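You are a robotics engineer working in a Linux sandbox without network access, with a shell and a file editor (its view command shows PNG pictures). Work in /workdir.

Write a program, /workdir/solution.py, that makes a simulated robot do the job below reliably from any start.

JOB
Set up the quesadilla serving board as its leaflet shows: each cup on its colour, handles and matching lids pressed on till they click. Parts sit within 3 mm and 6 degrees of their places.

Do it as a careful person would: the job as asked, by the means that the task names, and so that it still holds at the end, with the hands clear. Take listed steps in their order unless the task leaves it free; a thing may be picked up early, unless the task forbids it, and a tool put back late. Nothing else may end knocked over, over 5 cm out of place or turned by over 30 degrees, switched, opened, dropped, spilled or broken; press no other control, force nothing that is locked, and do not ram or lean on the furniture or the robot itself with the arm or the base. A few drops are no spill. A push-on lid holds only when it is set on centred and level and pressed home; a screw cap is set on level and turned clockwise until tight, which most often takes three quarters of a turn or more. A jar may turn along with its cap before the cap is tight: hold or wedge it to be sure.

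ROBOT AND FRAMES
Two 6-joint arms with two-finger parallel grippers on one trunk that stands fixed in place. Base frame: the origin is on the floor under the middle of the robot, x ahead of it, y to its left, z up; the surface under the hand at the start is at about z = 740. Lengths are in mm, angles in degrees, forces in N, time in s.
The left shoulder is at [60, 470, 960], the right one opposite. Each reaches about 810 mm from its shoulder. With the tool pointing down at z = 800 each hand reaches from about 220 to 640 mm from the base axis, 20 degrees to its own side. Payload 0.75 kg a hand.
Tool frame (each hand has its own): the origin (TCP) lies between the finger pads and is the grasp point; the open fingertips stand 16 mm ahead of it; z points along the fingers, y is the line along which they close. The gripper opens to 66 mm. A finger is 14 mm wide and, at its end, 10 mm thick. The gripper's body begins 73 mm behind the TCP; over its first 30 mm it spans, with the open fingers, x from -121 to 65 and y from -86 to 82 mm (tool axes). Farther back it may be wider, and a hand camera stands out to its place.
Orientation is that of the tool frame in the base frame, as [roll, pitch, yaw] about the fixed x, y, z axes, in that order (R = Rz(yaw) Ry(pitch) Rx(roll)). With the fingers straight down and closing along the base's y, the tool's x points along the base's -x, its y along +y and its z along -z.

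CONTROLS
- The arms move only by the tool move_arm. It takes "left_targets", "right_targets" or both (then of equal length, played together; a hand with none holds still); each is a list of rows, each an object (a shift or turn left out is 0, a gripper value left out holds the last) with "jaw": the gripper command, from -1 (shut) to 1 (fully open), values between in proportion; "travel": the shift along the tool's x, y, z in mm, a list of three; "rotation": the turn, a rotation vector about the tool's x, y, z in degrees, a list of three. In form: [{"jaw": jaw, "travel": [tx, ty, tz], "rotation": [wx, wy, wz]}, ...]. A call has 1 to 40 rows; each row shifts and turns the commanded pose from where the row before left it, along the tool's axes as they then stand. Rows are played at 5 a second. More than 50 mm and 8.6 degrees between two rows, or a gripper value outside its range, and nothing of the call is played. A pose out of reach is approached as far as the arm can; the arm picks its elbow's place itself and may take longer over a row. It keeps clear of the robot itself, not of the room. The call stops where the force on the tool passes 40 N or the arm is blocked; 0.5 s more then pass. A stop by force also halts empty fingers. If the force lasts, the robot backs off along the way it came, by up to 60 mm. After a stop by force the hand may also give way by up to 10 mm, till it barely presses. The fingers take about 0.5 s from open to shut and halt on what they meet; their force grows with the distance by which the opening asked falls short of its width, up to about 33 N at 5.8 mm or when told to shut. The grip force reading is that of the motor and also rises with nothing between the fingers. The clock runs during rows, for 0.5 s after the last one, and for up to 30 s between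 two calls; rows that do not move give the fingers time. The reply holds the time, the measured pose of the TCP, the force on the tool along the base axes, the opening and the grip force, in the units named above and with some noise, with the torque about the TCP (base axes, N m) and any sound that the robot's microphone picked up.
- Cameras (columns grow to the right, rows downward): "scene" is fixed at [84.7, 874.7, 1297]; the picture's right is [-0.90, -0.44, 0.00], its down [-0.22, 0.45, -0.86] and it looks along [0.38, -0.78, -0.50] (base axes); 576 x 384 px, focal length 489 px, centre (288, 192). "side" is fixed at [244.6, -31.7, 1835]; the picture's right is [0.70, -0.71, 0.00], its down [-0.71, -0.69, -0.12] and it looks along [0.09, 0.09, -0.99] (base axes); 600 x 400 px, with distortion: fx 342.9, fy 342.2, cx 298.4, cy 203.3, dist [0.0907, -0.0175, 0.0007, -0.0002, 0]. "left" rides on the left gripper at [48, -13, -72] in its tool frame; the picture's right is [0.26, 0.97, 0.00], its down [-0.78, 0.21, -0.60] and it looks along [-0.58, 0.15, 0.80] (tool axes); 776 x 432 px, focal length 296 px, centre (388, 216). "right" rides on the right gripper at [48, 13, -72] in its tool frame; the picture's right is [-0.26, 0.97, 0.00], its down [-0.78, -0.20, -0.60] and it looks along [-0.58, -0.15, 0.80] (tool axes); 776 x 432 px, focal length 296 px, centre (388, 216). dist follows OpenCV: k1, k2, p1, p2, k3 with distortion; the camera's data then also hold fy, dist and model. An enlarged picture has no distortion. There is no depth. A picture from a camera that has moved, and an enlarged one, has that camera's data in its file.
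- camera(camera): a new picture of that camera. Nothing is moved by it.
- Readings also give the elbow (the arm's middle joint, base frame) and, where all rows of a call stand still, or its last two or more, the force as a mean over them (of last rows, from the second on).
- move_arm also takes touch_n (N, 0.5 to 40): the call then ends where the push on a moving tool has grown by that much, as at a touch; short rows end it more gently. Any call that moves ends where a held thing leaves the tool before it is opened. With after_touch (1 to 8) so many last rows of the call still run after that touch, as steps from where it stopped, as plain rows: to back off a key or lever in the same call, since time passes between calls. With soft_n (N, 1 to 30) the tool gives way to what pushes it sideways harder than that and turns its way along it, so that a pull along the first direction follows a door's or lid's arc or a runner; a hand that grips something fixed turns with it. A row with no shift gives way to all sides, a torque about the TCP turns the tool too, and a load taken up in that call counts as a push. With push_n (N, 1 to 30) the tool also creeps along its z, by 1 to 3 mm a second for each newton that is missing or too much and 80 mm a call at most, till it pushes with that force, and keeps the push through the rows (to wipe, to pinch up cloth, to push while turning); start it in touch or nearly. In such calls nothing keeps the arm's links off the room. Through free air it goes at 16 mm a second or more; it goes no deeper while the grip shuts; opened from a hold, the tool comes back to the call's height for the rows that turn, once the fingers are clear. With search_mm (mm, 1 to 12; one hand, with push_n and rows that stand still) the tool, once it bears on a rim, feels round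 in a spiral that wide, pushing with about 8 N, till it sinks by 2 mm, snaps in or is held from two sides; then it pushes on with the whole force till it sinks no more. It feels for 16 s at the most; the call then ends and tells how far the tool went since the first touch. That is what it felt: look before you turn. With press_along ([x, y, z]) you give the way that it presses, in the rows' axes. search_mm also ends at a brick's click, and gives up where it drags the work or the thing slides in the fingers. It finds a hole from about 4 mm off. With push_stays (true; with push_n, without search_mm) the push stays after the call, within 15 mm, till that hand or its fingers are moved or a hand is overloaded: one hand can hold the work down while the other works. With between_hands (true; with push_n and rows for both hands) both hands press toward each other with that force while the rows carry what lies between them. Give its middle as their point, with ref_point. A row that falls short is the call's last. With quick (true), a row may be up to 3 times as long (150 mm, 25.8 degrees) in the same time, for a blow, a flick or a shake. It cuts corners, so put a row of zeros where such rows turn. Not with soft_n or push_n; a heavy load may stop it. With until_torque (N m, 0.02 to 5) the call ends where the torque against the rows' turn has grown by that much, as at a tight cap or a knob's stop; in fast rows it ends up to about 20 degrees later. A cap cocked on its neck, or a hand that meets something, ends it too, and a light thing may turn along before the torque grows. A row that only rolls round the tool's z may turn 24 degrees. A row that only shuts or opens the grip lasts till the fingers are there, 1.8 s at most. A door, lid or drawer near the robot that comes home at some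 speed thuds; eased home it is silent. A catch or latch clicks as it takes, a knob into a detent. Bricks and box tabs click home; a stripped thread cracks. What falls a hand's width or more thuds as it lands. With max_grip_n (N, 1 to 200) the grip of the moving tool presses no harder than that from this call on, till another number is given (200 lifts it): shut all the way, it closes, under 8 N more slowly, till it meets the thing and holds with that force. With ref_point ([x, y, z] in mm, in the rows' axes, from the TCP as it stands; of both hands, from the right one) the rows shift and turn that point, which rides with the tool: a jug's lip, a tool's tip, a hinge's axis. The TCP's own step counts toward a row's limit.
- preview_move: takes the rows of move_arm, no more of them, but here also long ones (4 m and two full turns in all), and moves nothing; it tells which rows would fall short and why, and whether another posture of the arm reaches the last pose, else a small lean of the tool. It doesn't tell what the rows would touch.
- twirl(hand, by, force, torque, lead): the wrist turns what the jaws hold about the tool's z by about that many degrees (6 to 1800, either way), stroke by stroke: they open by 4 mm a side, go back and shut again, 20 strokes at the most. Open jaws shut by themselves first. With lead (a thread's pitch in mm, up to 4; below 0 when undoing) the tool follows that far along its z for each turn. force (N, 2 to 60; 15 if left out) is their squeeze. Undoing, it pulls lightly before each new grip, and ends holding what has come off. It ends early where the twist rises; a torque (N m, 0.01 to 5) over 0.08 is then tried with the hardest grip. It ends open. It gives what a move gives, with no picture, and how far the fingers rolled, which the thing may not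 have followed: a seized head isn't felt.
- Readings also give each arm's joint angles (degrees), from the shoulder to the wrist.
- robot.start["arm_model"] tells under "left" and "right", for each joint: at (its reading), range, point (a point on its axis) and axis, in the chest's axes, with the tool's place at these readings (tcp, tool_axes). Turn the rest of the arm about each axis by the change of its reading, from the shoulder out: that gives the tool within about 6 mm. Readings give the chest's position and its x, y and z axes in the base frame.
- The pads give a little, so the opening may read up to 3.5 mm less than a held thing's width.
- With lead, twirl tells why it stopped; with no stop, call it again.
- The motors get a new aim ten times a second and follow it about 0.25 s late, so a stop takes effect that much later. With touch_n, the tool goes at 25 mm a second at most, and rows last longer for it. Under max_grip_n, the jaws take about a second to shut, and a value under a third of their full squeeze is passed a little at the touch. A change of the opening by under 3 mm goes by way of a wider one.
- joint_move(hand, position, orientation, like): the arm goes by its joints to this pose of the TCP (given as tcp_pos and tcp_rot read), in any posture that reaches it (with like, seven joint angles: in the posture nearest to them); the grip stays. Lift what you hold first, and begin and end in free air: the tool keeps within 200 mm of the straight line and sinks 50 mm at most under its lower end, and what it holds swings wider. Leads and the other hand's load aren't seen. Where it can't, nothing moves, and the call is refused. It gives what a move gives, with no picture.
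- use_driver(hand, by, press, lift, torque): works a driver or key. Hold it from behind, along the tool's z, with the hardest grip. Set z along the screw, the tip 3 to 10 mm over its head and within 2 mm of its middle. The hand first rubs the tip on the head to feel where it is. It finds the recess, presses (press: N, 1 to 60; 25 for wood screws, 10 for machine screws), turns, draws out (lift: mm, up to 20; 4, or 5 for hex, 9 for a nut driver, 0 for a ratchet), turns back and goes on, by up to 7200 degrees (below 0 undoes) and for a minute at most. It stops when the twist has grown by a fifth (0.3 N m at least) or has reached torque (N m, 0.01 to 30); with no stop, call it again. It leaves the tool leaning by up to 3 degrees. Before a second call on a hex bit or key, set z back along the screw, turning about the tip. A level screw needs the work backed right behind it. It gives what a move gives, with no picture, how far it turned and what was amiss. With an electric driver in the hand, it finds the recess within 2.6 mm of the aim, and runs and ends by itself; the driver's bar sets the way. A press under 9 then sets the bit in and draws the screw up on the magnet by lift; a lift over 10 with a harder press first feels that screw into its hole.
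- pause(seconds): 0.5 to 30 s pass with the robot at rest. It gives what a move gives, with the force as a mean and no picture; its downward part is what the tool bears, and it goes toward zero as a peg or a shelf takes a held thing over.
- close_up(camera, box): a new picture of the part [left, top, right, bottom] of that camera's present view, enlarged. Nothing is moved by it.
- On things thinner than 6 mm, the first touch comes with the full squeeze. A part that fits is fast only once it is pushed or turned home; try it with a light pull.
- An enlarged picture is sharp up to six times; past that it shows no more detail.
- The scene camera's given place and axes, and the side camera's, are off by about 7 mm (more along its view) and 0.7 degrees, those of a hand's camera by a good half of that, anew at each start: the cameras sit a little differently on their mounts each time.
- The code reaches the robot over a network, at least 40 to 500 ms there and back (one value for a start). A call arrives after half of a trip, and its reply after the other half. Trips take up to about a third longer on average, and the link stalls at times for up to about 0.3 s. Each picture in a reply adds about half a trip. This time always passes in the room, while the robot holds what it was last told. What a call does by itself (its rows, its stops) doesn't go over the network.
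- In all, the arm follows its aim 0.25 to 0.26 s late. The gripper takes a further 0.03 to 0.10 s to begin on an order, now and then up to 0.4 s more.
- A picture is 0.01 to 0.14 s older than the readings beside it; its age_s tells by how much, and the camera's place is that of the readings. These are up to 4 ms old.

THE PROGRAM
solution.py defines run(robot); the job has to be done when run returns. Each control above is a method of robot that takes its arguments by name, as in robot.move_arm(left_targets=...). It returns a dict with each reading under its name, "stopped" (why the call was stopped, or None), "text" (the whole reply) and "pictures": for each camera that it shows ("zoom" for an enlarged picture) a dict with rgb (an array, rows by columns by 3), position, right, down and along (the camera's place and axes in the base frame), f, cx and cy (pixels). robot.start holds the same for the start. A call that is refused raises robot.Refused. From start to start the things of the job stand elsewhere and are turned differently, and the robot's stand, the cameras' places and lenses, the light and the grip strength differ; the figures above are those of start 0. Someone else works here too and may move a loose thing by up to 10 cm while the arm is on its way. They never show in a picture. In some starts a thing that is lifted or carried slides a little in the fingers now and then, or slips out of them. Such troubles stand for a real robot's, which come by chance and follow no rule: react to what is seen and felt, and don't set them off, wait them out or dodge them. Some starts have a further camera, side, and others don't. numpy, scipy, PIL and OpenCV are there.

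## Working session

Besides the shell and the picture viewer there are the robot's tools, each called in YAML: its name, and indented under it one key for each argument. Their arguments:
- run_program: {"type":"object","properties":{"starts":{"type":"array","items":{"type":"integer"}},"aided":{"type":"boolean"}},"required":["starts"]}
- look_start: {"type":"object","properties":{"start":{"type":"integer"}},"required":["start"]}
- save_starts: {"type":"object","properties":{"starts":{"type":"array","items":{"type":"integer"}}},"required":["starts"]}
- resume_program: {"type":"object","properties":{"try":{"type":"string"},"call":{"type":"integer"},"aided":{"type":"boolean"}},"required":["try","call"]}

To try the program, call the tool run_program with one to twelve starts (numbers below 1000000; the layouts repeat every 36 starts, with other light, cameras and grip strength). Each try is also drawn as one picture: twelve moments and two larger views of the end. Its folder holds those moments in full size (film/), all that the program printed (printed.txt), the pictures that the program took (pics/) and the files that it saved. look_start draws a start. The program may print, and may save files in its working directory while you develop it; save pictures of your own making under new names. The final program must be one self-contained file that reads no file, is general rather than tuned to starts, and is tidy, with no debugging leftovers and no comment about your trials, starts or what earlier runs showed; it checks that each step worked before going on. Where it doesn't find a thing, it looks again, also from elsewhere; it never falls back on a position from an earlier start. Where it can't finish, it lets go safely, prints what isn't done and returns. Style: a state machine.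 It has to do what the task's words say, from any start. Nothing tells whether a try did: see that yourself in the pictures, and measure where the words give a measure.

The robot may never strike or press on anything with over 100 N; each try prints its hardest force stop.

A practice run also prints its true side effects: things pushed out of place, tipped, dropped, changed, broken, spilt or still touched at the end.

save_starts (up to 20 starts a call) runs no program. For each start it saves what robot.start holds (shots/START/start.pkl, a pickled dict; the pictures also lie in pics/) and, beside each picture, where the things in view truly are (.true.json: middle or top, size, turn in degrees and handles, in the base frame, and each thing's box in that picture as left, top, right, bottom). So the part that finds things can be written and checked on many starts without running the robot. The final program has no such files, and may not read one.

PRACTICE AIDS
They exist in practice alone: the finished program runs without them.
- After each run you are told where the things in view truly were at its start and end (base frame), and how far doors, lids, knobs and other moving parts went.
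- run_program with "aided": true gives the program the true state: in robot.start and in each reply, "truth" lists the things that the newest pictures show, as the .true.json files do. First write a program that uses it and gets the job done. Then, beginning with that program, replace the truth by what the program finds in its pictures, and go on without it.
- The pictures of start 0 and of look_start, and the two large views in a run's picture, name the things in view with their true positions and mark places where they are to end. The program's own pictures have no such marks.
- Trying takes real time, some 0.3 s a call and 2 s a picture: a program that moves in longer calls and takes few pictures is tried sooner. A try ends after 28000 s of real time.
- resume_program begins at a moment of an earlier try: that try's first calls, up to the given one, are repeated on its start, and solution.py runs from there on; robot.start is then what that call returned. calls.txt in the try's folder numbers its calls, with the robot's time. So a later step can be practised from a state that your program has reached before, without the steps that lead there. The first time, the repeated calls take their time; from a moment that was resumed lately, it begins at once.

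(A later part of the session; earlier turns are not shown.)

```bash
cd /workdir/dev; cat p7_job.py
```

```text
# ---------------------------------------------------------------- the job

State = enum.Enum("State", "CALIBRATE SURVEY CHOOSE SEARCH APPROACH GRASP SHOW ALIGN INSERT RELEASE SQUARE WITHDRAW CHECK "
                           "RECOVER SET_ASIDE INSPECT FINISH DONE")
TRIES, SETBACKS = 8, 60
GIVES = (0.0, 3.0)
CALIBRATION_SIGHTS = ((230, -50, 5), (220, 0, 35), (200, 100, 15), (210, 45, 28), (190, 10, 12))
SURVEY_SIGHTS = ((620, 70, 0), (640, 270, 0), (480, 290, 0), (330, 270, 0), (430, 250, 90))


class Job:
    """The state machine. Each state is a method that returns the next state."""

    def __init__(self, robot):
        self.robot, self.world = robot, World()
        self.arms = {hand: Arm(robot, hand) for hand in HANDS}
        self.arm = self.arms["right"]
        self.seats = [Seat(kind, local, self.world.board, kind.depth, n)
                      for n, step in enumerate(LEAFLET_STEPS) for kind, local in step]
        self.pictures, self.hints, self.unchecked, self.loosened = [], [], [], set()
        self.goal = self.seat = self.origin = self.part = self.carry = self.aim = self.witness = None
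        self.calibrated = self.touched = False
        self.setbacks = self.inspections = self.shows = 0
        self.failed = None

    def run(self):
        state = State.CALIBRATE
        while state is not State.DONE:
            try:
                state = self.step(state)
            except (Trouble, self.robot.Refused) as trouble:
                print(f"{state.name}: {trouble}")
                self.setbacks, self.failed = self.setbacks + 1, state
                state = State.DONE if state is State.FINISH else State.RECOVER if self.setbacks < SETBACKS else State.FINISH

    def step(self, state):
        return getattr(self, state.name.lower())()

    # ---- looking

    def use(self, hand):
        """Makes room for one arm by parking the other."""
        if self.arm.hand != hand:
            try:
                self.arm.travel(parked(self.arm.hand))
            finally:
                self.switch()
        return self.arm

    def switch(self):
        """Goes on with the other arm, and leaves this one where it is."""
        other = self.arms[OTHER[self.arm.hand]]
        other.take({**self.arm.reply, "text": ""})
        other.lose_command()
        self.arm = other

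    def peer(self, point, distance, yaw=0.0, lean=0.0):
        """A view of a point from the hand in use, if it can reach a place for that."""
        arm = self.arm
        T = peering(arm.hand, point, distance, yaw, lean)
        if T is None:
            return None
        arm.travel(T, None if arm.load else WIDE_OPEN)
        view = arm.look()
        view.blockers += [(arm.load.kind.shape, arm.load.T)] if arm.load else []
        return view

    def lose(self, thing):
        """Gives up what is known of a thing's place, and looks there first."""
        self.hints.insert(0, thing.T[:3, 3])
        if thing is self.world.board:
            self.world.board_yaw = yaw_of(thing.T)
        seats = (self.origin, self.seat) if thing is self.arm.load else (Seat(thing.kind, thing.local, thing.carrier),)
        thing.haunts = [seat for seat in seats if seat.carrier]
        thing.carrier = thing.local = None

    def refit(self, thing, views, shifted, turned):
        """Corrects the pose of a thing on the table by some views, or finds that it has gone."""
        fit = self.world.fit_standing(views, thing, thing.T, shifted, turned)
        if fit.support > FOUND:
            thing.put(fit.T)
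        elif shifted > 2 or fit.seen > 30:
            self.world.mistaken.append((thing.kind, thing.T))
            self.lose(thing)
            raise Trouble(f"the {thing.kind.title} is not where it was")

    def fit_load(self, views, slide, pivot=0.0):
        """How the held part sits between the fingers, if it may have slid by about so much and pivoted.
        A spoon may also have spun on its stem, which doesn't matter till it stands."""
        part, pads = self.arm.load, views[0].tool @ PADS
        T = pads @ turn(1, pivot) @ inv(PADS) @ clamped(self.carry.held, inv(part.local))
        rock = 0.8 if part.kind.round else 0.5
        spread = about(pads, T, [slide, 0.4, slide, rock, 1.4 * slide, rock])
        spread[5] *= not part.kind.round
        if part.kind is not SPOON:
            return self.world.fit(views, part, T, spread)
        fit = self.world.fit(views, part, T, np.c_[spread, (0, 0, 0, 0, 0, 6)])
        fit.T = fit.T @ turn(2, -offset(T, fit.T)[5])
        return fit

    def refit_load(self, view):
        """Corrects the held part's pose. Only of a handle or a divider can one view tell how it has slid."""
        part = self.arm.load
        if part.kind is QUESADILLA:
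            if likeness(self.witness, view, self.witness.tool @ part.local) < 0.95 - 0.12 * self.shows:
                raise Trouble("the quesadilla seems to have moved in the fingers")
            return
        near, far = self.fit_load([view], 1.0), self.fit_load([view], 5.0)
        vague = part.kind not in (HANDLE, DIVIDER)
        fit = far if far.support > max(near.support + 0.1 + 0.15 * vague * self.shows, 0.5) else near
        if vague and moved(part.kind.shape, near.T, fit.T) > 2 or fit.support < 0.4 - 0.15 * self.shows:
            raise Trouble(f"the {part.kind.title} seems to have moved in the fingers")
        if fit.support > 0.35:
            part.put(fit.T, self.arm)

    # ---- finding the things

    def calibrate(self):
        """Finds the board and, by views of it from many sides, where each hand truly is."""
        self.pictures, sightings, board = [], [], None
        for hand in HANDS:
            arm, side = self.use(hand), SIDE[hand]
            first = (400, (40, 160, -80)[self.setbacks % 3], BOARD_Z) if board is None else board[:3, 3]
            for yaw in (45, -20, 90):
                if self.peer(first, 320, yaw * side, 14) and arm.calibration.fit_mount(arm.picture, round(arm.opening)):
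                    break
            view = arm.calibration.view(arm.picture, fingers(round(arm.opening)))
            if board is None:
                board = sweep_board(view, Plan(200, 640, -340, 340, 3.0), np.arange(0, 360, 4), BOARD.shape.marks)[0][1]
            board = self.sight_board(view, board, sightings)
            for x, y, yaw in SURVEY_SIGHTS:
                point = (x, board[1, 3] + y * side - 40 * (side < 0), TABLE_Z)
                if self.peer(point, 300, yaw * side - heading(hand, point), 8 * (x > 600)):
                    self.pictures.append((arm, arm.picture))
        self.world.board.put(board)
        self.calibrated = True
        return State.SURVEY

    def sight_board(self, view, board, sightings):
        """Adds the sightings of the arm in use, beginning with the given view; returns the board's pose."""
        arm, count, misses = self.arm, 0, 0
        for sight in (None,) + CALIBRATION_SIGHTS:
            view = self.peer(board[:3, 3], sight[0], sight[1] * SIDE[arm.hand], sight[2]) if sight else view
            if view:
                self.pictures.append((arm, arm.picture))
                spread = np.array([8, 8, 8, 2.5, 2.5, 2.5]) * (0.4 if count else 1)
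                fit = track([view], BOARD.shape, board, about(view.tool, board, spread))
                if fit.support < 0.6:
                    misses += 1
                else:
                    sightings.append(Sighting(arm.calibration, view, fit))
                    board, misfit = calibrate([each.calibration for each in self.arms.values()], sightings, board)
                    count += 1
            if misses > 1 or count and misfit.max() > 3:
                raise Trouble("the views of the board do not agree")
        if count < 3:
            raise Trouble(f"the {arm.hand} hand sees too little of the board")
        return board

    def survey(self):
        """Finds the parts in the pictures taken so far."""
        views = [arm.calibration.view(picture, fingers(round(WIDE_OPEN))) for arm, picture in self.pictures]
        middle = self.world.board.T[1, 3]
        self.hints = self.world.find(views, Plan(220, 780, middle - 540, middle + 440, 3.0), 0.52)
        return State.CHOOSE

    def search(self):
        """Looks for the missing things at the next likely place."""
        x, y = self.hints.pop(0)[:2]
        if not self.arm.load and y * SIDE[self.arm.hand] < (-110 if x < 520 else -30):
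            self.use("left" if y > 0 else "right")
        views = [self.peer((x, y, TABLE_Z), 330, yaw, 10) for yaw in (-50, 50)]
        views = [view for view in views if view]
        if views:
            self.world.find(views, Plan(max(x - 260, 200), min(x + 260, 780), y - 260, y + 260, 3.0), 0.46)
        return State.CHOOSE

    def comb(self):
        """Plans a search of the whole table."""
        places = [np.array([x, y]) for x in (370, 600) for y in range(-540, 541, 180)]
        self.world.mistaken = []
        self.hints = sorted(places, key=lambda place: (place[1] * SIDE[self.arm.hand] < 0, abs(place[1])))

    # ---- deciding

    def choose(self):
        """Decides which part goes where next, and by which hand."""
        world = self.world
        if not world.missing():
            self.hints = []
        if self.hints:
            return State.SEARCH
        if self.arm.load:
            return self.go_on_with_load()
        self.note_pops()
        if self.unchecked and world.board.located:
            return State.CHECK
        due = [seat for seat in self.seats if not seat.part and seat.tries < TRIES and not self.lacks_cup(seat)]
        if not due:
            return State.INSPECT
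        due = [seat for seat in due if seat.step == due[0].step]
        seated = [seat.part for seat in self.seats]
        loose = [part for part in world.things(*seated) if any(part.kind is seat.kind for seat in due)]
        ready = [seat for seat in due if any(part.kind is seat.kind for part in loose)]
        if not ready or not world.board.located:
            for seat in due:
                seat.tries += TRIES // 2
            self.comb()
            return State.CHOOSE
        gaps = {seat: [apart(seat.T, part.T) for part in loose] for seat in ready}
        self.goal = goal = max(ready, key=lambda seat: (seat.tries > 0 and min(gaps[seat]) < 12, sum(gaps[seat])))
        loose = [part for part in loose if part.kind is goal.kind]
        loose = [part for part in loose if apart(part.T, goal.T) < 12] or loose
        for give in GIVES:
            self.part, self.carry, self.seat = plan_move(world, loose, goal, self.stops(goal), give)
            if self.part:
                return State.APPROACH
        raise Trouble(f"no way found to bring a {goal.kind.title} to its place")

    def note_pops(self):
        """A pop means that a pressed part near the hand may have come loose: it is to be pressed again."""
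        for place in [place for sound, place in self.arm.sounds if sound == "pop"]:
            for seat in self.seats:
                if seat.kind.clicks and seat.part and seat.part.located and apart(seat.T, place) < 100:
                    self.loosened.add(seat.part)
                    seat.part, seat.tries = None, seat.tries + 1
        self.arm.sounds = []

    def cup_under(self, seat):
        return next(other for other in self.seats if other.kind is CUPS[seat.kind.colour]).part

    def lacks_cup(self, seat):
        return seat.kind.name == "lid" and not self.cup_under(seat)

    def stops(self, goal):
        """Free places where a part can be put down on its way to the goal."""
        kind, board, rack = goal.kind, self.world.board, self.world.rack
        stops = [Seat(kind, local, rack, RACK.height - local[2, 3]) for other, local in RACK_SEATS if other is kind]
        if kind in (DIVIDER, SPOON, QUESADILLA):
            stops += [seat for seat in self.seats if seat.kind is kind and seat is not goal]
        if kind.colour:
            stops += [Seat(kind, flat(u, v, 0, yaw), board) for u, v in ((-85, -72), (-85, 72), (-40, -72), (-40, 72))
                      for yaw in ((0,) if kind is not HANDLE else (0, 30, -30))]
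        return [stop for stop in stops if stop.located and self.world.is_free(Thing(kind), stop.T, stop.carrier)]

    def delivery(self, seat):
        """The grip with which the held part can be brought to a seat."""
        part = self.arm.load
        grip = letting_go(part.kind, inv(part.local))
        for give in GIVES if seat.located else ():
            best = stance(Room(self.world.things(part), give), self.arm.hand, part.kind, seat.T, [grip], True, 2.5)
            if best is not NO_GRIP:
                return best
        return NO_GRIP

    def go_on_with_load(self):
        """Goes on with the held part; if its place can't be reached, it is put down at a stop, or put back."""
        goal, found = self.goal, self.world.board.located
        if not found and goal.tries < TRIES:
            goal.tries += TRIES // 2
            self.comb()
            return State.CHOOSE
        for seat in ([self.seat] + self.stops(goal) if found and goal.tries < TRIES else []) + [self.origin]:
            grip = self.delivery(seat)
            if grip is not NO_GRIP and goal.tries < 2 * TRIES:
                goal.tries += seat is not self.seat
                self.seat, self.aim = seat, grip.pose @ self.arm.load.local
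                return State.SHOW if seat.kind is QUESADILLA and not self.shows else State.ALIGN
        return State.SET_ASIDE

    # ---- taking a part

    def approach(self):
        """Goes over the part, and makes sure of its pose from far and from near."""
        part, arm, grip = self.part, self.use(self.carry.hand), self.carry.grip.pose
        planned, views = part.T, []
        arm.travel(looking(arm.hand, part.kind, part.T @ grip, False), WIDE_OPEN)
        for near in (False, True):
            if near:
                arm.move(looking(arm.hand, part.kind, part.T @ grip, True), 14, rest=2)
            views = views * (part.kind is QUESADILLA) + [arm.look()]
            self.refit(part.carrier or part, views, *((1.5, 1.2) if near else (5, 4)))
            if part.carrier is self.world.board:
                fit = self.world.fit(views, part, part.T, [2, 2, 0, 0, 0, 0 if part.kind.round else 2])
                part.put(fit.T, part.carrier)
            if apart(part.T, planned) > 12:
                return State.CHOOSE
        return State.GRASP

    def grasp(self):
        arm, part, grip = self.arm, self.part, self.carry.grip
        kind, T = part.kind, part.T @ grip.pose
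        self.seat.attempts.append(self.carry)
        arm.move(shift(z=12) @ T @ shift(z=-8), 4, jaws=grip.opening, rest=2)
        if grip.opening < kind.width + 8:
            arm.settle(shift(z=10) @ T @ shift(z=-7), 0.8)
        arm.move(shift(z=5) @ T, 4)
        if (arm.tool - T)[2, 3] < 9.5:
            arm.settle(T, 1.8)
        if (arm.tool - T)[2, 3] < -3:
            arm.move(T, 2, learn=False)
        if norm((arm.tool - T)[:3, 3]) > 5:
            raise Trouble(f"the hand does not get to the {kind.title}")
        arm.set_jaws(0, kind.squeeze)
        slid = offset(grip.pose, inv(part.T) @ arm.tool)
        if not arm.holds(kind):
            arm.play([{}] * 5)
        if not arm.holds(kind):
            self.lose(part)
            raise Trouble(f"the fingers missed the {kind.title}")
        sunk = part.carrier.kind.height - part.local[2, 3] if part.carrier else 0.0
        self.origin, self.shows = Seat(kind, part.local, part.carrier, sunk * (sunk > 3)), 0
        arm.load, part.carrier, part.local = part, arm, clamped(self.carry.held, nudge(self.carry.held, slid))
        if part in self.loosened and apart(part.T, self.goal.T) < 5:
            arm.move(shift(z=5) @ arm.tool, 2.5, learn=False)
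            if arm.press(20) or not arm.sounds:
                self.seat, self.aim = self.goal, inv(self.goal.T) @ self.origin.T
                return State.RELEASE
        arm.lift(45)
        if not arm.holds(kind):
            raise Trouble(f"the {kind.title} has left the fingers")
        return State.CHOOSE

    def show(self):
        """Has the other hand look at the held part from the side, to tell how it sits between the fingers."""
        arm, part = self.arm, self.arm.load
        side, hand_shape = SIDE[arm.hand], fingers(round(arm.opening), True)
        place = shift(420, 90 * side, CLEAR_Z + 15)
        poses = [place @ turn(2, yaw) @ inv(part.local) for yaw in range(0, 360, 10)]
        arm.travel(min(poses, key=lambda T: strain(arm.hand, T) - 20 * abs(T[1, 1])))
        own, point = arm.look(), apply(part.T, (0, 0, part.kind.height / 2))
        self.shows, self.witness = self.shows + 1, own
        self.switch()
        try:
            view = self.peer(point, 280, 90 * side - heading(self.arm.hand, point), 80)
            arm.take({**self.arm.reply, "text": ""})
            tool = arm.tool
        finally:
            self.use(arm.hand)
        if view:
            fit = track([view], hand_shape, tool, [2.5, 1, 2.5, 0.3, 0.5, 0.3])
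            view.frame = own.tool @ inv(fit.T if fit.support > FOUND else tool) @ view.frame
            view.blockers.append((fingers(round(arm.opening)), own.tool))
            fit = max((self.fit_load([own, view], 4.0, pivot) for pivot in (0, -15, 15, -30, 30)), key=lambda fit: fit.support)
            if fit.support > 0.35:
                part.local = inv(own.tool) @ fit.T
        return State.CHOOSE

    # ---- placing it

    def target(self):
        """The pose that the part is to have."""
        T = self.seat.T @ self.aim
        if self.seat is self.goal and self.seat.kind.name == "lid":
            T[:2, 3] = self.cup_under(self.seat).T[:2, 3]
        return T

    def above(self, height):
        """The tool's pose that holds the part so high over its place."""
        return shift(z=height) @ self.target() @ inv(self.arm.load.local)

    def height(self):
        return self.arm.load.T[2, 3] - self.target()[2, 3]

    def sight(self, shifted, turned):
        """Measures the held part and its place in one picture."""
        arm, world = self.arm, self.world
        if not arm.holds(arm.load.kind):
            raise Trouble(f"the {arm.load.kind.title} has left the fingers")
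        view = arm.look()
        self.refit_load(view)
        if self.seat.carrier:
            self.refit(self.seat.carrier, [view], shifted, turned)
        if self.seat is self.goal and self.seat.kind.name == "lid":
            cup = self.cup_under(self.seat)
            fit = world.fit([view], cup, cup.T, [0.7, 0.7, 0, 0, 0, 0])
            if fit.support > FOUND and fit.seen > 15:
                cup.put(fit.T, world.board)

    def align(self):
        """Carries the part over its place and brings it in line with it."""
        arm, depth = self.arm, self.seat.depth
        top = max(apply(thing.T, thing.kind.shape.corners)[:, 2].max() for thing in self.world.things(arm.load))
        arm.travel(self.above(max(top + 8 - self.target()[2, 3], depth + 26)))
        self.sight(3, 2)
        arm.move(self.above(depth + 11), 8)
        self.sight(1, 0.6)
        if self.height() > depth + 22:
            raise Trouble(f"something holds up the {arm.load.kind.title}")
        arm.move(self.above(depth + 6), 3)
        return State.INSERT

    def insert(self):
        """Lowers the part into its place and, if it is of that sort, presses it home."""
        kind = self.seat.kind
        if self.seat is self.goal and kind.clicks:
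            self.press_on()
        elif self.seat.depth and kind is not QUESADILLA:
            self.push_in()
        else:
            self.set_down()
        T = self.arm.load.T
        if not self.arm.clicked() and not (-9 < self.height() < 4 and apart(T, self.target()) < 6 and lean_of(T) < 9):
            raise Trouble(f"the {kind.title} does not go down into its place")
        return State.RELEASE

    def enter(self):
        """Lowers the part till it is just in its seat, or rests lightly on the rim."""
        self.arm.settle(self.above(self.seat.depth + 3), 1.0)
        if not self.arm.clicked():
            self.arm.move(self.above(self.seat.depth - 3.5), 1.5, learn=False)

    def feel(self, force):
        return self.arm.press(force, search_mm=3 + min(self.goal.tries, 4) / 2)

    def push_in(self):
        self.enter()
        self.arm.press(3)
        if self.height() > 4:
            self.feel(7)
            self.sight(1, 0.6)

    def press_on(self):
        arm = self.arm
        self.enter()
        clicked = arm.clicked() or self.feel(14)
        if not clicked and self.height() < 3 and apart(arm.load.T, self.target()) < 3:
            clicked = arm.press(22)
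        if not clicked:
            raise Trouble(f"the {self.seat.kind.title} did not click")

    def set_down(self):
        arm, depth = self.arm, self.seat.depth
        if depth:
            arm.settle(self.above(depth + 3), 1.3)
        arm.move(self.above(4), 3)
        if depth:
            self.sight(0.7, 0.4)
        arm.settle(self.above(1), 0.9)
        if self.height() > 3.5 and apart(arm.load.T, self.target()) < 3:
            arm.press(3)
        if self.height() > 3.5 and apart(arm.load.T, self.target()) < 3:
            self.feel(6)

    def release(self):
        arm, part, seat = self.arm, self.arm.load, self.seat
        if part in self.loosened:
            self.loosened.remove(part)
            arm.sounds = []
        arm.set_jaws(letting_go(part.kind, None).opening)
        part.put(self.target(), seat.carrier)
        self.touched = True
        arm.load, self.unchecked = None, [(part, seat)] if seat.carrier is self.world.board else []
        if seat is self.goal and part.kind.clicks:
            seat.part = part
        return State.SQUARE if part.kind is SPOON and seat is self.goal else State.WITHDRAW

    def square(self):
        """Pinches a standing spoon's dish for a moment, which turns it the right way."""
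        arm, T = self.arm, self.target() @ shift(z=DISH_Z - SPOON.grip_z) @ self.carry.held
        arm.lift(DISH_Z - SPOON.grip_z + 8)
        arm.settle(T, 1.3)
        arm.set_jaws(0, 10)
        arm.set_jaws(letting_go(SPOON, None).opening)
        return State.WITHDRAW

    def withdraw(self):
        arm, T = self.arm, self.arm.tool
        arm.lift(32)
        arm.move(looking(arm.hand, self.seat.kind, T, False), 15, jaws=WIDE_OPEN, rest=2, learn=False)
        return State.CHOOSE

    # ---- checking

    def check(self):
        """Looks whether parts of one sort have stayed where they were put."""
        kind = self.unchecked[0][0].kind
        checked = [(part, seat) for part, seat in self.unchecked if part.kind is kind]
        views = self.views_of([part for part, _ in checked])
        self.unchecked = [pair for pair in self.unchecked if pair not in checked]
        for part, seat in checked:
            seen = self.measure(views, part)
            if kind.clicks and seat.part:
                continue
            if seat.step is not None and (seat is self.goal or seat.part):
                seat.part = part if seen and self.is_in_place(part, seat) else None
                seat.tries += not seat.part
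            if not seen:
                print(f"A {kind.title} has not stayed where it was put.")
                self.lose(part)
        return State.CHOOSE

    def views_of(self, parts):
        """Views of parts on the board, each brought in line with the board."""
        board, kind, views = self.world.board, parts[0].kind, []
        point = np.mean([apply(part.T, (0, 0, kind.height / 2)) for part in parts], 0)
        near = len(parts) == 1 and norm(self.arm.tool[:3, 3] - point) < 140
        if not near and point[1] * SIDE[self.arm.hand] < -120:
            self.use("left" if point[1] > 0 else "right")
        across = (yaw_of(board.T) - heading(self.arm.hand, point) + 90) % 180 - 90
        closely = {SPOON: [None, (170, across)], QUESADILLA: [(170, across), (210, 0)]}.get(kind, [None])
        for sight in closely if near else [(220, across), (270, 0)]:
            view = self.peer(point, *sight) if sight else self.arm.look()
            if view:
                self.refit(board, [view], 2, 1)
                views.append((view, inv(board.T) @ view.frame))
        for view, frame in views:
            view.frame = board.T @ frame
        return [view for view, _ in views]

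    def measure(self, views, part):
        """Corrects the pose of a part on the board; tells whether it is there, as far as the views show."""
        fit = self.world.fit(views, part, part.T, PLAY[part.kind.name])
        if fit.seen < 10:
            return True
        if fit.support > FOUND:
            part.put(fit.T, self.world.board)
        return fit.support > 0.35

    def is_in_place(self, part, seat):
        """Whether a part is within its bounds; one with much play has to be well within them at first."""
        kind = part.kind
        bound = 2.9 if kind is not QUESADILLA or seat.tries > 3 else 2.5 if seat.part else 2.2
        points = [(0, 0, 0), (0, 0, kind.height / 2)]
        away = np.linalg.norm(apply(part.local, points) - apply(seat.local, points), axis=1).max()
        turned = min(norm(offset(seat.local @ turn(2, yaw), part.local)[3:]) for yaw in (0, 180))
        return away < bound + kind.round and (lean_of(part.local) if kind.round else turned) < 2 * bound

    def recover(self):
        """After a setback: gets the hand clear, and notes a part that it has lost."""
        arm, part = self.arm, self.arm.load
        if self.goal:
            self.goal.tries += 1
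        arm.play([{}] * 2)
        if part and part.kind.clicks and arm.clicked():
            return State.RELEASE
        if part and not arm.holds(part.kind):
            self.lose(part)
            arm.load = None
        if not arm.load and arm.opening < WIDE_OPEN - 8:
            arm.set_jaws(arm.opening + 8)
        arm.anchored = False
        if arm.tool[2, 3] < CLEAR_Z + 20:
            arm.lift(40)
        if arm.load and self.failed in (State.ALIGN, State.INSERT):
            return State.SHOW
        return State.CHOOSE if self.calibrated else State.CALIBRATE

    def set_aside(self):
        """Stands the held part on a free spot of the table."""
        arm, part = self.arm, self.arm.load
        room, grip = Room(self.world.things(part), GIVES[-1]), letting_go(part.kind, inv(part.local))
        spots = [flat(x, y, TABLE_Z, yaw) for x in (300, 400, 500) for y in range(-200, 451, 50) for yaw in range(0, 360, 45)]
        poses = [spot @ grip.pose for spot in spots if self.world.is_free(part, spot)]
        arm.travel(shift(z=12) @ min(poses, key=lambda T: strain(arm.hand, T) + room.crowding(T, WIDE_OPEN)))
        arm.press(3)
        arm.set_jaws(grip.opening)
        self.lose(part)
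        arm.load = None
        arm.lift(60)
        return State.CHOOSE

    def inspect(self):
        """Has the parts that stand loosely looked at once more, since placing one may have moved another."""
        self.inspections += 1
        if self.touched and self.inspections < 5:
            self.unchecked = [(seat.part, seat) for seat in self.seats if seat.part and seat.kind in (SPOON, QUESADILLA)]
        self.touched = False
        return State.CHOOSE if self.unchecked and self.world.board.located else State.FINISH

    def finish(self):
        """Puts down what is still held, takes the hands away and tells what isn't done."""
        for seat in self.seats:
            if not seat.part:
                print(f"Not done: a {seat.kind.title} is not in its place.")
        if self.arm.load:
            self.set_aside()
        self.arm.travel(parked(self.arm.hand))
        return State.DONE


def run(robot):
    Job(robot).run()
```

```bash
cd /workdir/dev; cat p5_plan.py p6_world.py; cat p4_arm.py
```

```text
# ---------------------------------------------------------------- planning grips

class Room:
    """The things as obstacles for the hand. The fingers may nudge a part aside by the give."""

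    def __init__(self, things, give):
        self.give = give
        self.cloud = np.vstack([apply(thing.T, thing.kind.shape.skin) for thing in things])
        self.slabs = [(thing.kind.shape.solids[0], inv(thing.T)) for thing in things if thing.kind in (BOARD, RACK)]

    def gap(self, solids, points, corners, give=0.0):
        gaps = [solid.depth(points).min(initial=99.0) + give for solid in solids] + [corners[:, 2].min() - TABLE_Z]
        return min(gaps + [slab_.depth(apply(back, corners)).min() for slab_, back in self.slabs])

    def crowding(self, T, opening):
        """A cost for how near the fingers and the hand's body come to things."""
        points = apply(inv(T), self.cloud[np.linalg.norm(self.cloud - T[:3, 3], axis=1) < 190])
        mirrored = np.c_[points[:, 0], np.abs(points[:, 1]) - opening / 2, points[:, 2]]
        finger = self.gap(FINGER, mirrored[np.abs(points[:, 0]) < 45], apply(T, fingers(round(opening)).corners), self.give)
        corners = apply(T, np.vstack([solid.corners for solid in HAND_BODY]))
        body = self.gap(HAND_BODY, points[points[:, 2] < -45], corners)
        if finger < 0.5 or body < 3:
            return np.inf
        at_leaflet = (corners[:, 0] - 0.3 * (corners[:, 2] - TABLE_Z)).max() - 700
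        return (6 * ramp(finger, 6, 0) ** 2 + 6 * ramp(body, 16, 2) ** 2 + 8 * ramp(at_leaflet, 0, 50) ** 2
                + 3 * ramp(corners[:, 2].min(), 785, 755))


Grip = collections.namedtuple("Grip", "cost pose opening")
Carry = collections.namedtuple("Carry", "cost hand lean grip held")
NO_GRIP, NO_CARRY = Grip(np.inf, None, None), Carry(np.inf, None, None, None, None)
PADS = shift(*FINGERTIP - (0, 0, 7))


def grip_on(kind, lean, twist=0.0):
    """A way to grip a part, with the tool's pose in the part's frame. The tool leans about the line along
    which the jaws close. If it is also twisted about the upright, the closing jaws turn the part that much."""
    G = flat(0, 0, kind.grip_z, twist) @ turn(1, -lean) @ pose(DOWN) @ inv(PADS)
    return Grip(2.0 * bool(twist) + (twist / 18) ** 2, G, kind.width + kind.spare + 0.6 * abs(twist))


def grips_on(kind, lean, twists):
    """The ways to take a part. A quesadilla that stands between others leaves room for a narrow opening only."""
    grips = [grip_on(kind, lean, twist) for twist in twists]
    return grips + [Grip(1.0, grips[0].pose, letting_go(kind, None).opening)] * (kind is QUESADILLA)


def clamped(held, G):
    """A part's pose in the hand for a grip G. From the planned grip it can only slide in the plane of the pads."""
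    return inv(nudge(held, offset(held, G) * (1, 0, 1, 0, 1, 0)))


def letting_go(kind, held):
    return Grip(0.0, held, kind.width + kind.spare * {"cup": 1.0, "spoon": 1.0, "quesadilla": 0.45}.get(kind.name, 0.6))


def looking(hand, kind, T, near):
    """Where the tool halts to look at what it is to grip at pose T. From far it sees both ends of a quesadilla."""
    up, back, aside = (14, 18, 0) if near else (20, 50, 30 * (kind is QUESADILLA))
    return drawn_in(hand, shift(z=up) @ T @ shift(x=aside, z=-back))


def strain(hand, T, slack=0.0):
    """A cost for how near to its limits the arm comes at a pose and while lifting from it."""
    if not (can_reach(hand, T, slack) and can_reach(hand, shift(z=45) @ T, slack)
            and within_limits(inverse(hand, drawn_in(hand, shift(z=105) @ T)), 3.0 + slack)):
        return np.inf
    q = inverse(hand, T)
    return (3 * ramp(norm(wrist(hand, T)), 540, REACH) ** 2 + 2 * ramp(q[1], -19, -13) ** 2
            + (q[3] / 110) ** 4 + ramp(q[4], 40, 12) + (q[5] / 150) ** 4)


def stance(room, hand, kind, T, grips, leaving, slack=0.0):
    """The cheapest of the grips on a part that is at a pose; the part's symmetry adds more of them."""
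    options = [Grip(cost + strain(hand, T @ turn(2, yaw) @ G, slack), turn(2, yaw) @ G, opening)
               for cost, G, opening in grips for yaw in kind.turns]
    best = NO_GRIP
    for cost, G, opening in sorted(options, key=lambda option: option.cost):
        if cost >= best.cost:
            break
        cost += room.crowding(T @ G, opening)
        if cost < best.cost and not leaving:
            cost += 0.5 * sum(room.crowding(looking(hand, kind, T @ G, near), WIDE_OPEN) for near in (True, False))
        if cost < best.cost:
            best = Grip(cost, G, opening)
    return best


def plan_carry(room, source, seat, twists=(0,), limit=np.inf):
    """The cheapest way for one hand to take a part from a pose to a seat. Ways that were tried before cost more."""
    best, kind = NO_CARRY, seat.kind
    for lean, hand in itertools.product(kind.leans, HANDS):
        cost = (lean / 25) ** 2 + sum(1.5 for way in seat.attempts[1:] if way.hand == hand and abs(way.lean - lean) < 12)
        held = grip_on(kind, lean).pose
        if cost < min(best.cost, limit):
            cost += stance(room, hand, kind, seat.T, [letting_go(kind, held)], True).cost
        if cost < min(best.cost, limit):
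            grip = stance(room, hand, kind, source, grips_on(kind, lean, twists), False)
            if cost + grip.cost < min(best.cost, limit):
                held = min((turn(2, yaw) @ held for yaw in kind.turns), key=lambda G: norm(offset(G, grip.pose)[3:]))
                best = Carry(cost + grip.cost, hand, lean, grip, held)
    return best


def twists_of(world, part):
    """How far a part can be turned where it stands."""
    if part.carrier or part.kind.round:
        return (0,)
    return [0] + [twist for twist in (12, -12, 24, -24, 36, -36, 48, -48) if world.is_free(part, part.T @ turn(2, twist))]


def plan_move(world, parts, goal, stops, give):
    """Which of the parts to take, how, and where to: to the goal, or first to a stop from which it can be passed on."""
    best, cost = (None, None, None), np.inf
    rooms = {part: Room(world.things(part), give) for part in parts}
    for part in parts:
        carry = plan_carry(rooms[part], part.T, goal, twists_of(world, part), cost)
        if carry.cost < cost:
            best, cost = (part, carry, goal), carry.cost
    for part in (part for part in parts if part.carrier is not world.board or cost == np.inf):
        for stop in stops if cost > 9 else ():
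            onward = plan_carry(rooms[part], stop.T, goal, limit=cost - 5)
            if onward.hand:
                carry = plan_carry(rooms[part], part.T, stop, twists_of(world, part), cost - 5 - onward.cost)
                if carry.hand:
                    best, cost = (part, carry, stop), carry.cost + onward.cost + 5
    return best


# ---------------------------------------------------------------- what is known of the table

FOUND = 0.45
# How far each sort of part may be off after it has been put down: shifts and turns along its own axes.
PLAY = {"handle": (0.8, 0.8, 0.5, 0, 0, 1), "divider": (0.8, 0.8, 1.5, 0, 0, 1.5), "cup": (2.5, 2.5, 3, 7, 7, 0),
        "lid": (1.5, 1.5, 0.5, 0, 0, 0), "spoon": (0.5, 0.5, 0.5, 2, 2, 6), "quesadilla": (3, 3, 0.5, 1, 0, 2.5)}


def upright(T, z):
    return flat(T[0, 3], T[1, 3], z, yaw_of(T))


class World:
    """The board, the rack and the parts, as far as they have been found."""

    def __init__(self):
        self.board, self.rack = Thing(BOARD), Thing(RACK)
        self.parts = [Thing(kind, local, self.rack) for kind, local in RACK_SEATS]
        self.parts += [Thing(kind) for step in LEAFLET_STEPS for kind, _ in step if kind.colour]
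        self.board_yaw, self.mistaken = 0.0, []

    def things(self, *left_out):
        return [thing for thing in [self.board, self.rack] + self.parts if thing.located and thing not in left_out]

    def missing(self):
        return [thing for thing in [self.board, self.rack] + self.parts if thing.local is None]

    def riders(self, thing):
        return [part for part in self.parts if part.carrier is thing]

    def shape(self, thing):
        """A thing's shape, together with all that stands in it."""
        return Group([(thing.kind.shape, np.eye(4))] + [(part.kind.shape, part.local) for part in self.riders(thing)])

    def blockers(self, thing, T):
        return [(other.kind.shape, other.T) for other in self.things(thing, *self.riders(thing)) if apart(other.T, T) < 260]

    def fit(self, views, thing, T, sigma):
        """Fits a thing. A quesadilla's outline hardly shows against the table, so its filling counts as much."""
        blockers = self.blockers(thing, T)
        fit = track(views, self.shape(thing), T, sigma, blockers)
        filling = stripe(views, fit.T, blockers) if thing.kind is QUESADILLA else []
        if len(filling) > 5:
            fit.support = (fit.support + np.mean(filling)) / 2
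        return fit

    def fit_standing(self, views, thing, T, shifted, turned):
        """Fits a thing that stands on the table, allowing for what the calibration leaves."""
        vague = thing.kind is QUESADILLA
        T = upright(T, BOARD_Z if thing is self.board else TABLE_Z + 2 * vague)
        own = np.diag([shifted * (1 + 0.8 * vague), shifted, 0.8 * vague, 0, 0, 0 if thing.kind.round else turned])
        spread = np.hstack([own, about(views[-1].tool, T, [0, 0, 1.0, 0.2, 0.2, 0])])
        return self.fit(views, thing, T, spread[:, spread.any(0)])

    def candidates(self, views, plan, thing):
        if thing is self.board:
            outline = BOARD.shape.marks[BOARD.shape.marks[:, 12] == 0.5]
            yaws = self.board_yaw + np.arange(-45, 46, 3)
            return [(1.0, T) for view in views for _, T in sweep_board(view, plan, yaws, outline)]
        wanted = sum(other.kind is thing.kind for other in self.parts)
        return sweep_colour(views, plan, thing.kind, 4 * wanted + 5) if thing.kind.colour else []

    def spot(self, views, plan, thing):
        """The likeliest poses of a thing in the views, each with its merit, best first."""
        found = []
        for score, T in self.candidates(views, plan, thing):
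            near = best_views(views, self.shape(thing), T, 2) if score > 0.15 and self.is_free(thing, T) else []
            fits = [self.fit_standing([view], thing, T, 5, 5) for view in near]
            fits = [fit for fit in fits if fit.seen > 15]
            if fits:
                agreed = len(fits) == 2 and apart(fits[0].T, fits[1].T) < 8
                merit = np.mean([fit.support * min(1.0, 0.4 + fit.share) for fit in fits])
                merit *= min(1.0, 0.5 + score) * (1.0 if agreed else 0.8)
                doubted = any(kind is thing.kind and apart(place, T) < 25 for kind, place in self.mistaken)
                found.append((merit - 0.15 * doubted, fits[0].T))
        return sorted(found, key=lambda item: -item[0])

    def reseat(self, views, part):
        """Looks for a part in the seats where it was last, or was about to be; tells whether it is in one."""
        for seat in part.haunts:
            if seat.located and self.is_free(part, seat.T, seat.carrier):
                fit = self.fit(views, part, seat.T, 1.5 * np.array(PLAY[part.kind.name]))
                if fit.seen > 20 and fit.support > FOUND + 0.05:
                    part.put(fit.T, seat.carrier)
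                    return True
        return False

    def find(self, views, plan, enough):
        """Looks for all missing things in the views. Returns places that are worth a closer look."""
        hints, spotted = [], {}
        for thing in self.missing():
            if self.reseat(views, thing):
                continue
            if thing.kind not in spotted:
                spotted[thing.kind] = self.spot(views, plan, thing)
            free = [(merit, T) for merit, T in spotted[thing.kind] if self.is_free(thing, T)]
            if free and free[0][0] > enough:
                thing.put(free[0][1])
            else:
                hints += [T[:3, 3] for merit, T in free[:2] if merit > 0.28]
        return hints

    def is_free(self, thing, T, *left_out):
        """Whether a thing at this pose would keep clear of the known ones."""
        corners = thing.kind.shape.corners
        core = apply(T, np.vstack([scale * corners + (1 - scale) * corners.mean(0) for scale in (0.2, 0.6)]))
        return not any(solid.depth(apply(inv(other.T), core)).min() < 0
                       for other in self.things(thing, *self.riders(thing), *left_out) for solid in other.kind.shape.solids)


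# ---------------------------------------------------------------- moving an arm

LIMITS = np.array([[-100, -110, 18.5, -150, 12, -170], [100, -13, 160, 150, 120, 170]], float)
WIDE_OPEN = 66.0
CLEAR_Z = 848.0


class Trouble(Exception):
    """A step did not go as it should."""


def within_limits(q, slack=0.0):
    return bool((q > LIMITS[0] - slack).all() and (q < LIMITS[1] + slack).all())


def can_reach(hand, T, slack=0.0):
    return norm(wrist(hand, T)) < REACH + slack and within_limits(inverse(hand, T), slack)


def drawn_in(hand, T, spare=0.0):
    """The pose, drawn level toward the shoulder as far as is needed to reach it."""
    w = wrist(hand, T)
    room = np.sqrt(max((REACH - spare) ** 2 - w[2] ** 2, 1.0))
    return shift(*(w[:2] * min(0.0, room / norm(w[:2]) - 1))) @ T


def heading(hand, point):
    way = np.asarray(point, float) - SHOULDER[hand]
    return np.arctan2(way[1], way[0]) / RAD


def parked(hand):
    point = (340, 500 * SIDE[hand], 1030)
    return flat(*point, heading(hand, point)) @ pose(DOWN)


def peering(hand, point, distance, yaw=0.0, lean=0.0):
    """A pose from which the hand's camera sees a point, clear of the fingers. The line of sight is turned
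    by yaw from the arm's heading and leans by lean, and also outward as far as the arm needs."""
    sight = turn(2, yaw) @ turn(1, -lean) @ pose(DOWN) @ shift(z=-distance) @ turn(1, 14) @ shift(*-nominal_mount(hand)[:3, 3])
    for outward in range(0, 60, 3):
        T = flat(*point, heading(hand, point)) @ turn(1, -outward) @ sight
        if can_reach(hand, T):
            return T
    return None


def line(A, B, step, twist=0.0):
    """Poses from after A up to B. The twist is the part of the turn that is made about the upright."""
    rest = rotvec(inv(A) @ turn(2, -twist) @ B)
    count = int(max(1, np.ceil(max(norm(B[:3, 3] - A[:3, 3]) / step, (abs(twist) + norm(rest)) / (0.2 * step)))))
    return [pose(turn(2, twist * t)[:3, :3] @ A[:3, :3] @ rot(rest * t), A[:3, 3] + t * (B[:3, 3] - A[:3, 3]))
            for t in np.arange(1, count + 1) / count]


def swing(hand, A, B, step):
    """A way from A to B that keeps a held part upright, or else one on which all joints turn evenly."""
    qa, qb = inverse(hand, A), inverse(hand, B)
    near = (qb[0] - qa[0]) - (qb[5] - qa[5])
    D = B[:3, :3] @ A[:3, :3].T
    twist = np.arctan2(D[1, 0] - D[0, 1], D[0, 0] + D[1, 1]) / RAD
    twist += 360 * round((near - twist) / 360)
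    way = [drawn_in(hand, T, -4.0) for T in line(A, B, step, twist)]
    joints = np.array([qa] + [inverse(hand, T) for T in way])
    if within_limits(joints, 3.5) and np.abs(np.diff(joints, axis=0)).max() < 30:
        return way
    return [forward(hand, q) for q in np.linspace(qa, qb, len(way) + 2)[1:]]


class Arm:
    """One arm. Poses given to it are true ones. Its joints stick, so each is commanded ahead of where it
    is to come to rest, by a lead that depends on the way it moves; a trim takes up the rest."""

    LEADS = np.array([[-0.15, 0.0, -0.7, -0.15, -0.25, -0.2], [0.15, -0.35, -0.05, 0.2, 0.25, 0.2]])
    SLACK = np.array([[0.08, 0.5, 0.25, 0.15, 0.15, 0.15], [0.08, 0.12, 0.25, 0.15, 0.15, 0.15]])
    EASY = np.array([0, -0.9, -0.5, 0, 0, 0])
    located = True

    def __init__(self, robot, hand):
        self.robot, self.hand, self.calibration = robot, hand, Calibration(hand)
        self.rising, self.lifting_lead = np.ones(6, bool), -2.3
        self.bias, self.load, self.sounds = np.zeros(3), None, []
        self.take(robot.start)
        self.lose_command()

    def take(self, reply):
        self.reply, self.opening = reply, reply[self.hand + "_opening"]
        turned = Rotation.from_euler("xyz", reply[self.hand + "_tcp_rot"], degrees=True).as_matrix()
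        self.reading = pose(turned, reply[self.hand + "_tcp_pos"] + self.bias)
        self.hear(reply)

    def hear(self, reply):
        heard = " ".join(re.findall("^heard.*", reply["text"], re.MULTILINE))
        self.sounds += [(sound, self.reading) for sound in re.findall("snap|click|pop", heard)]

    def clicked(self):
        """Whether the last sound was that of something going home."""
        return bool(self.sounds) and self.sounds[-1][0] != "pop"

    def lose_command(self, lag=0.0):
        """A push or a stop of either arm sets the commanded pose anew, to about the measured one."""
        self.command = forward(self.hand, inverse(self.hand, self.reading) + lag)
        self.trim, self.anchored = np.zeros(3), False

    @property
    def tool(self):
        return self.calibration.true(self.reading)

    T = tool

    def look(self):
        reply = self.robot.camera(camera=self.hand)
        self.picture = reply["pictures"][self.hand]
        self.hear(reply)
        view = self.calibration.view(self.picture, fingers(round(self.opening)))
        self.bias = self.bias + np.clip(0.2 * (view.reading - self.reading)[:3, 3], -0.05, 0.05)
        self.reading = view.reading
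        return view

    def play(self, rows, **options):
        """Plays rows; returns why they were cut short, if they were."""
        for first in range(0, len(rows), 40):
            self.take(self.robot.move_arm(**{self.hand + "_targets": rows[first:first + 40]}, **options))
            stopped = self.reply["stopped"] or ("out of reach" if "out of reach" in self.reply["text"] else None)
            if stopped or "push_n" in options or "touch_n" in options:
                self.lose_command(self.EASY * bool(self.reply["stopped"]))
                return stopped
        return None

    def rows_to(self, command):
        rows = []
        for T in line(self.command, command, 42.0):
            step, self.command = offset(self.command, T), T
            rows.append({"travel": step[:3].tolist(), "rotation": step[3:].tolist()})
        return rows

    def follow(self, poses, rest=1, jaws=None, learn=True, **options):
        """Moves through the poses, one in each row."""
        q, rows = inverse(self.hand, self.reading), []
        first = q[1]
        for T in poses:
            aim = self.calibration.reading(T)
            target = inverse(self.hand, aim)
            self.rising = target - q > np.where(self.rising, -self.SLACK[0], self.SLACK[1])
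            q = np.where((target > q) == self.rising, target, q)
            lead = np.where(self.rising, self.LEADS[1], self.LEADS[0])
            lever = norm(wrist(self.hand, aim)[:2]) / 500
            lead[1] += 0.0 if self.rising[1] else self.lifting_lead * lever
            rows += self.rows_to(shift(*self.trim) @ forward(self.hand, target + lead))
        if jaws is not None:
            rows[0]["jaw"] = jaw_value(jaws)
        stopped = self.play(rows + [{}] * rest, **options)
        if stopped or norm((aim - self.reading)[:3, 3]) > 35:
            raise Trouble(f"the {self.hand} arm did not get there: {stopped or 'it is held back'}")
        reached = inverse(self.hand, self.reading)
        if learn and not self.rising[1]:
            self.lifting_lead += 0.4 * np.clip(target[1] - reached[1], -1, 1) * (reached[1] < first - 0.5)
            learn, reached[1] = reached[1] > first - 2, target[1]
        if learn:
            self.trim = np.clip(self.trim + 0.6 * (aim - forward(self.hand, reached))[:3, 3], -12, 12)

    def move(self, T, step, **options):
        self.follow(line(self.tool, T, step), **options)

    def settle(self, T, within):
        """Comes down to a pose, and corrects itself till it is that near to it, without rising again."""
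        sunk = 0.0
        for _ in range(6):
            self.move(shift(z=sunk) @ T, 2.5)
            too_high = (self.tool - T)[2, 3]
            if apart(self.tool, T) < within and too_high < within + 0.7 or abs(too_high) > 4.5 or self.clicked():
                break
            self.trim[2] += 0.4 * max(0.0, sunk - too_high)
            sunk = min(sunk, too_high)

    def lift(self, height):
        """Goes straight up, gently at first."""
        A = self.tool
        self.move(shift(z=8) @ A, 3, learn=False)
        self.trim[:2] += 0.7 * np.clip((A - self.tool)[:2, 3], -5, 5)
        self.follow(line(shift(z=8) @ A, shift(z=18) @ A, 5) + line(shift(z=18) @ A, shift(z=height) @ A, 10), learn=self.anchored)

    def press(self, force, **options):
        """Pushes straight down; tells whether a click was heard."""
        if not self.rising[1]:
            self.play(self.easing())
        down = -UP @ self.tool[:3, :3]
        if not self.play([{}] * (3 if options else 8), push_n=force, press_along=down.tolist(), **options) and force > 5:
            self.play([{"travel": (1.5 * down).tolist()}] * 5, touch_n=0.5)
        return self.clicked()

    def holds(self, kind):
        return max(kind.width - 6, 1.5) < self.opening < kind.width + 2.5

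    def travel(self, T, jaws=None):
        """Goes to a pose, over all that stands on the table."""
        points = np.vstack([FINGER_WEDGE] + [solid.corners for solid in HAND_BODY]
                           + ([apply(self.load.local, self.load.kind.shape.corners)] if self.load else []))

        def raised(P):
            return drawn_in(self.hand, shift(z=max(0.0, CLEAR_Z - apply(P, points)[:, 2].min())) @ P, -4.0)

        A, step = self.tool, 30.0 if self.load else 40.0
        up, over = raised(A), raised(T)
        if not self.anchored:
            self.follow(line(A, up, step), learn=False)
            self.anchor()
            A = up = self.tool
        across = [raised(P) for P in swing(self.hand, up, over, step)]
        self.follow(line(A, up, step) + across + [over] + line(over, T, 0.7 * step), rest=2, jaws=jaws)

    def anchor(self):
        """Makes the commanded pose known again."""
        self.command = drawn_in(self.hand, self.command, 3.0)
        angles = Rotation.from_matrix(self.command[:3, :3]).as_euler("xyz", degrees=True)
        self.take(self.robot.joint_move(hand=self.hand, position=self.command[:3, 3].tolist(), orientation=angles.tolist(),
                                        like=list(self.reply[self.hand + "_joint angles"])))
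        self.trim, self.anchored = np.zeros(3), True

    def easing(self):
        """Rows that take the strain off the joints, so that the hand doesn't spring."""
        self.rising[1] = True
        return self.rows_to(forward(self.hand, inverse(self.hand, self.reading) + self.EASY))

    def set_jaws(self, opening, squeeze=200.0):
        """A stop by force halts the jaws too, and then they are told again."""
        for _ in range(3):
            if not self.play(self.easing() + [{"jaw": jaw_value(opening)}, {}], max_grip_n=squeeze):
                break


def jaw_value(opening):
    return float(np.clip(2 * opening / WIDE_OPEN - 1, -1, 1))
```

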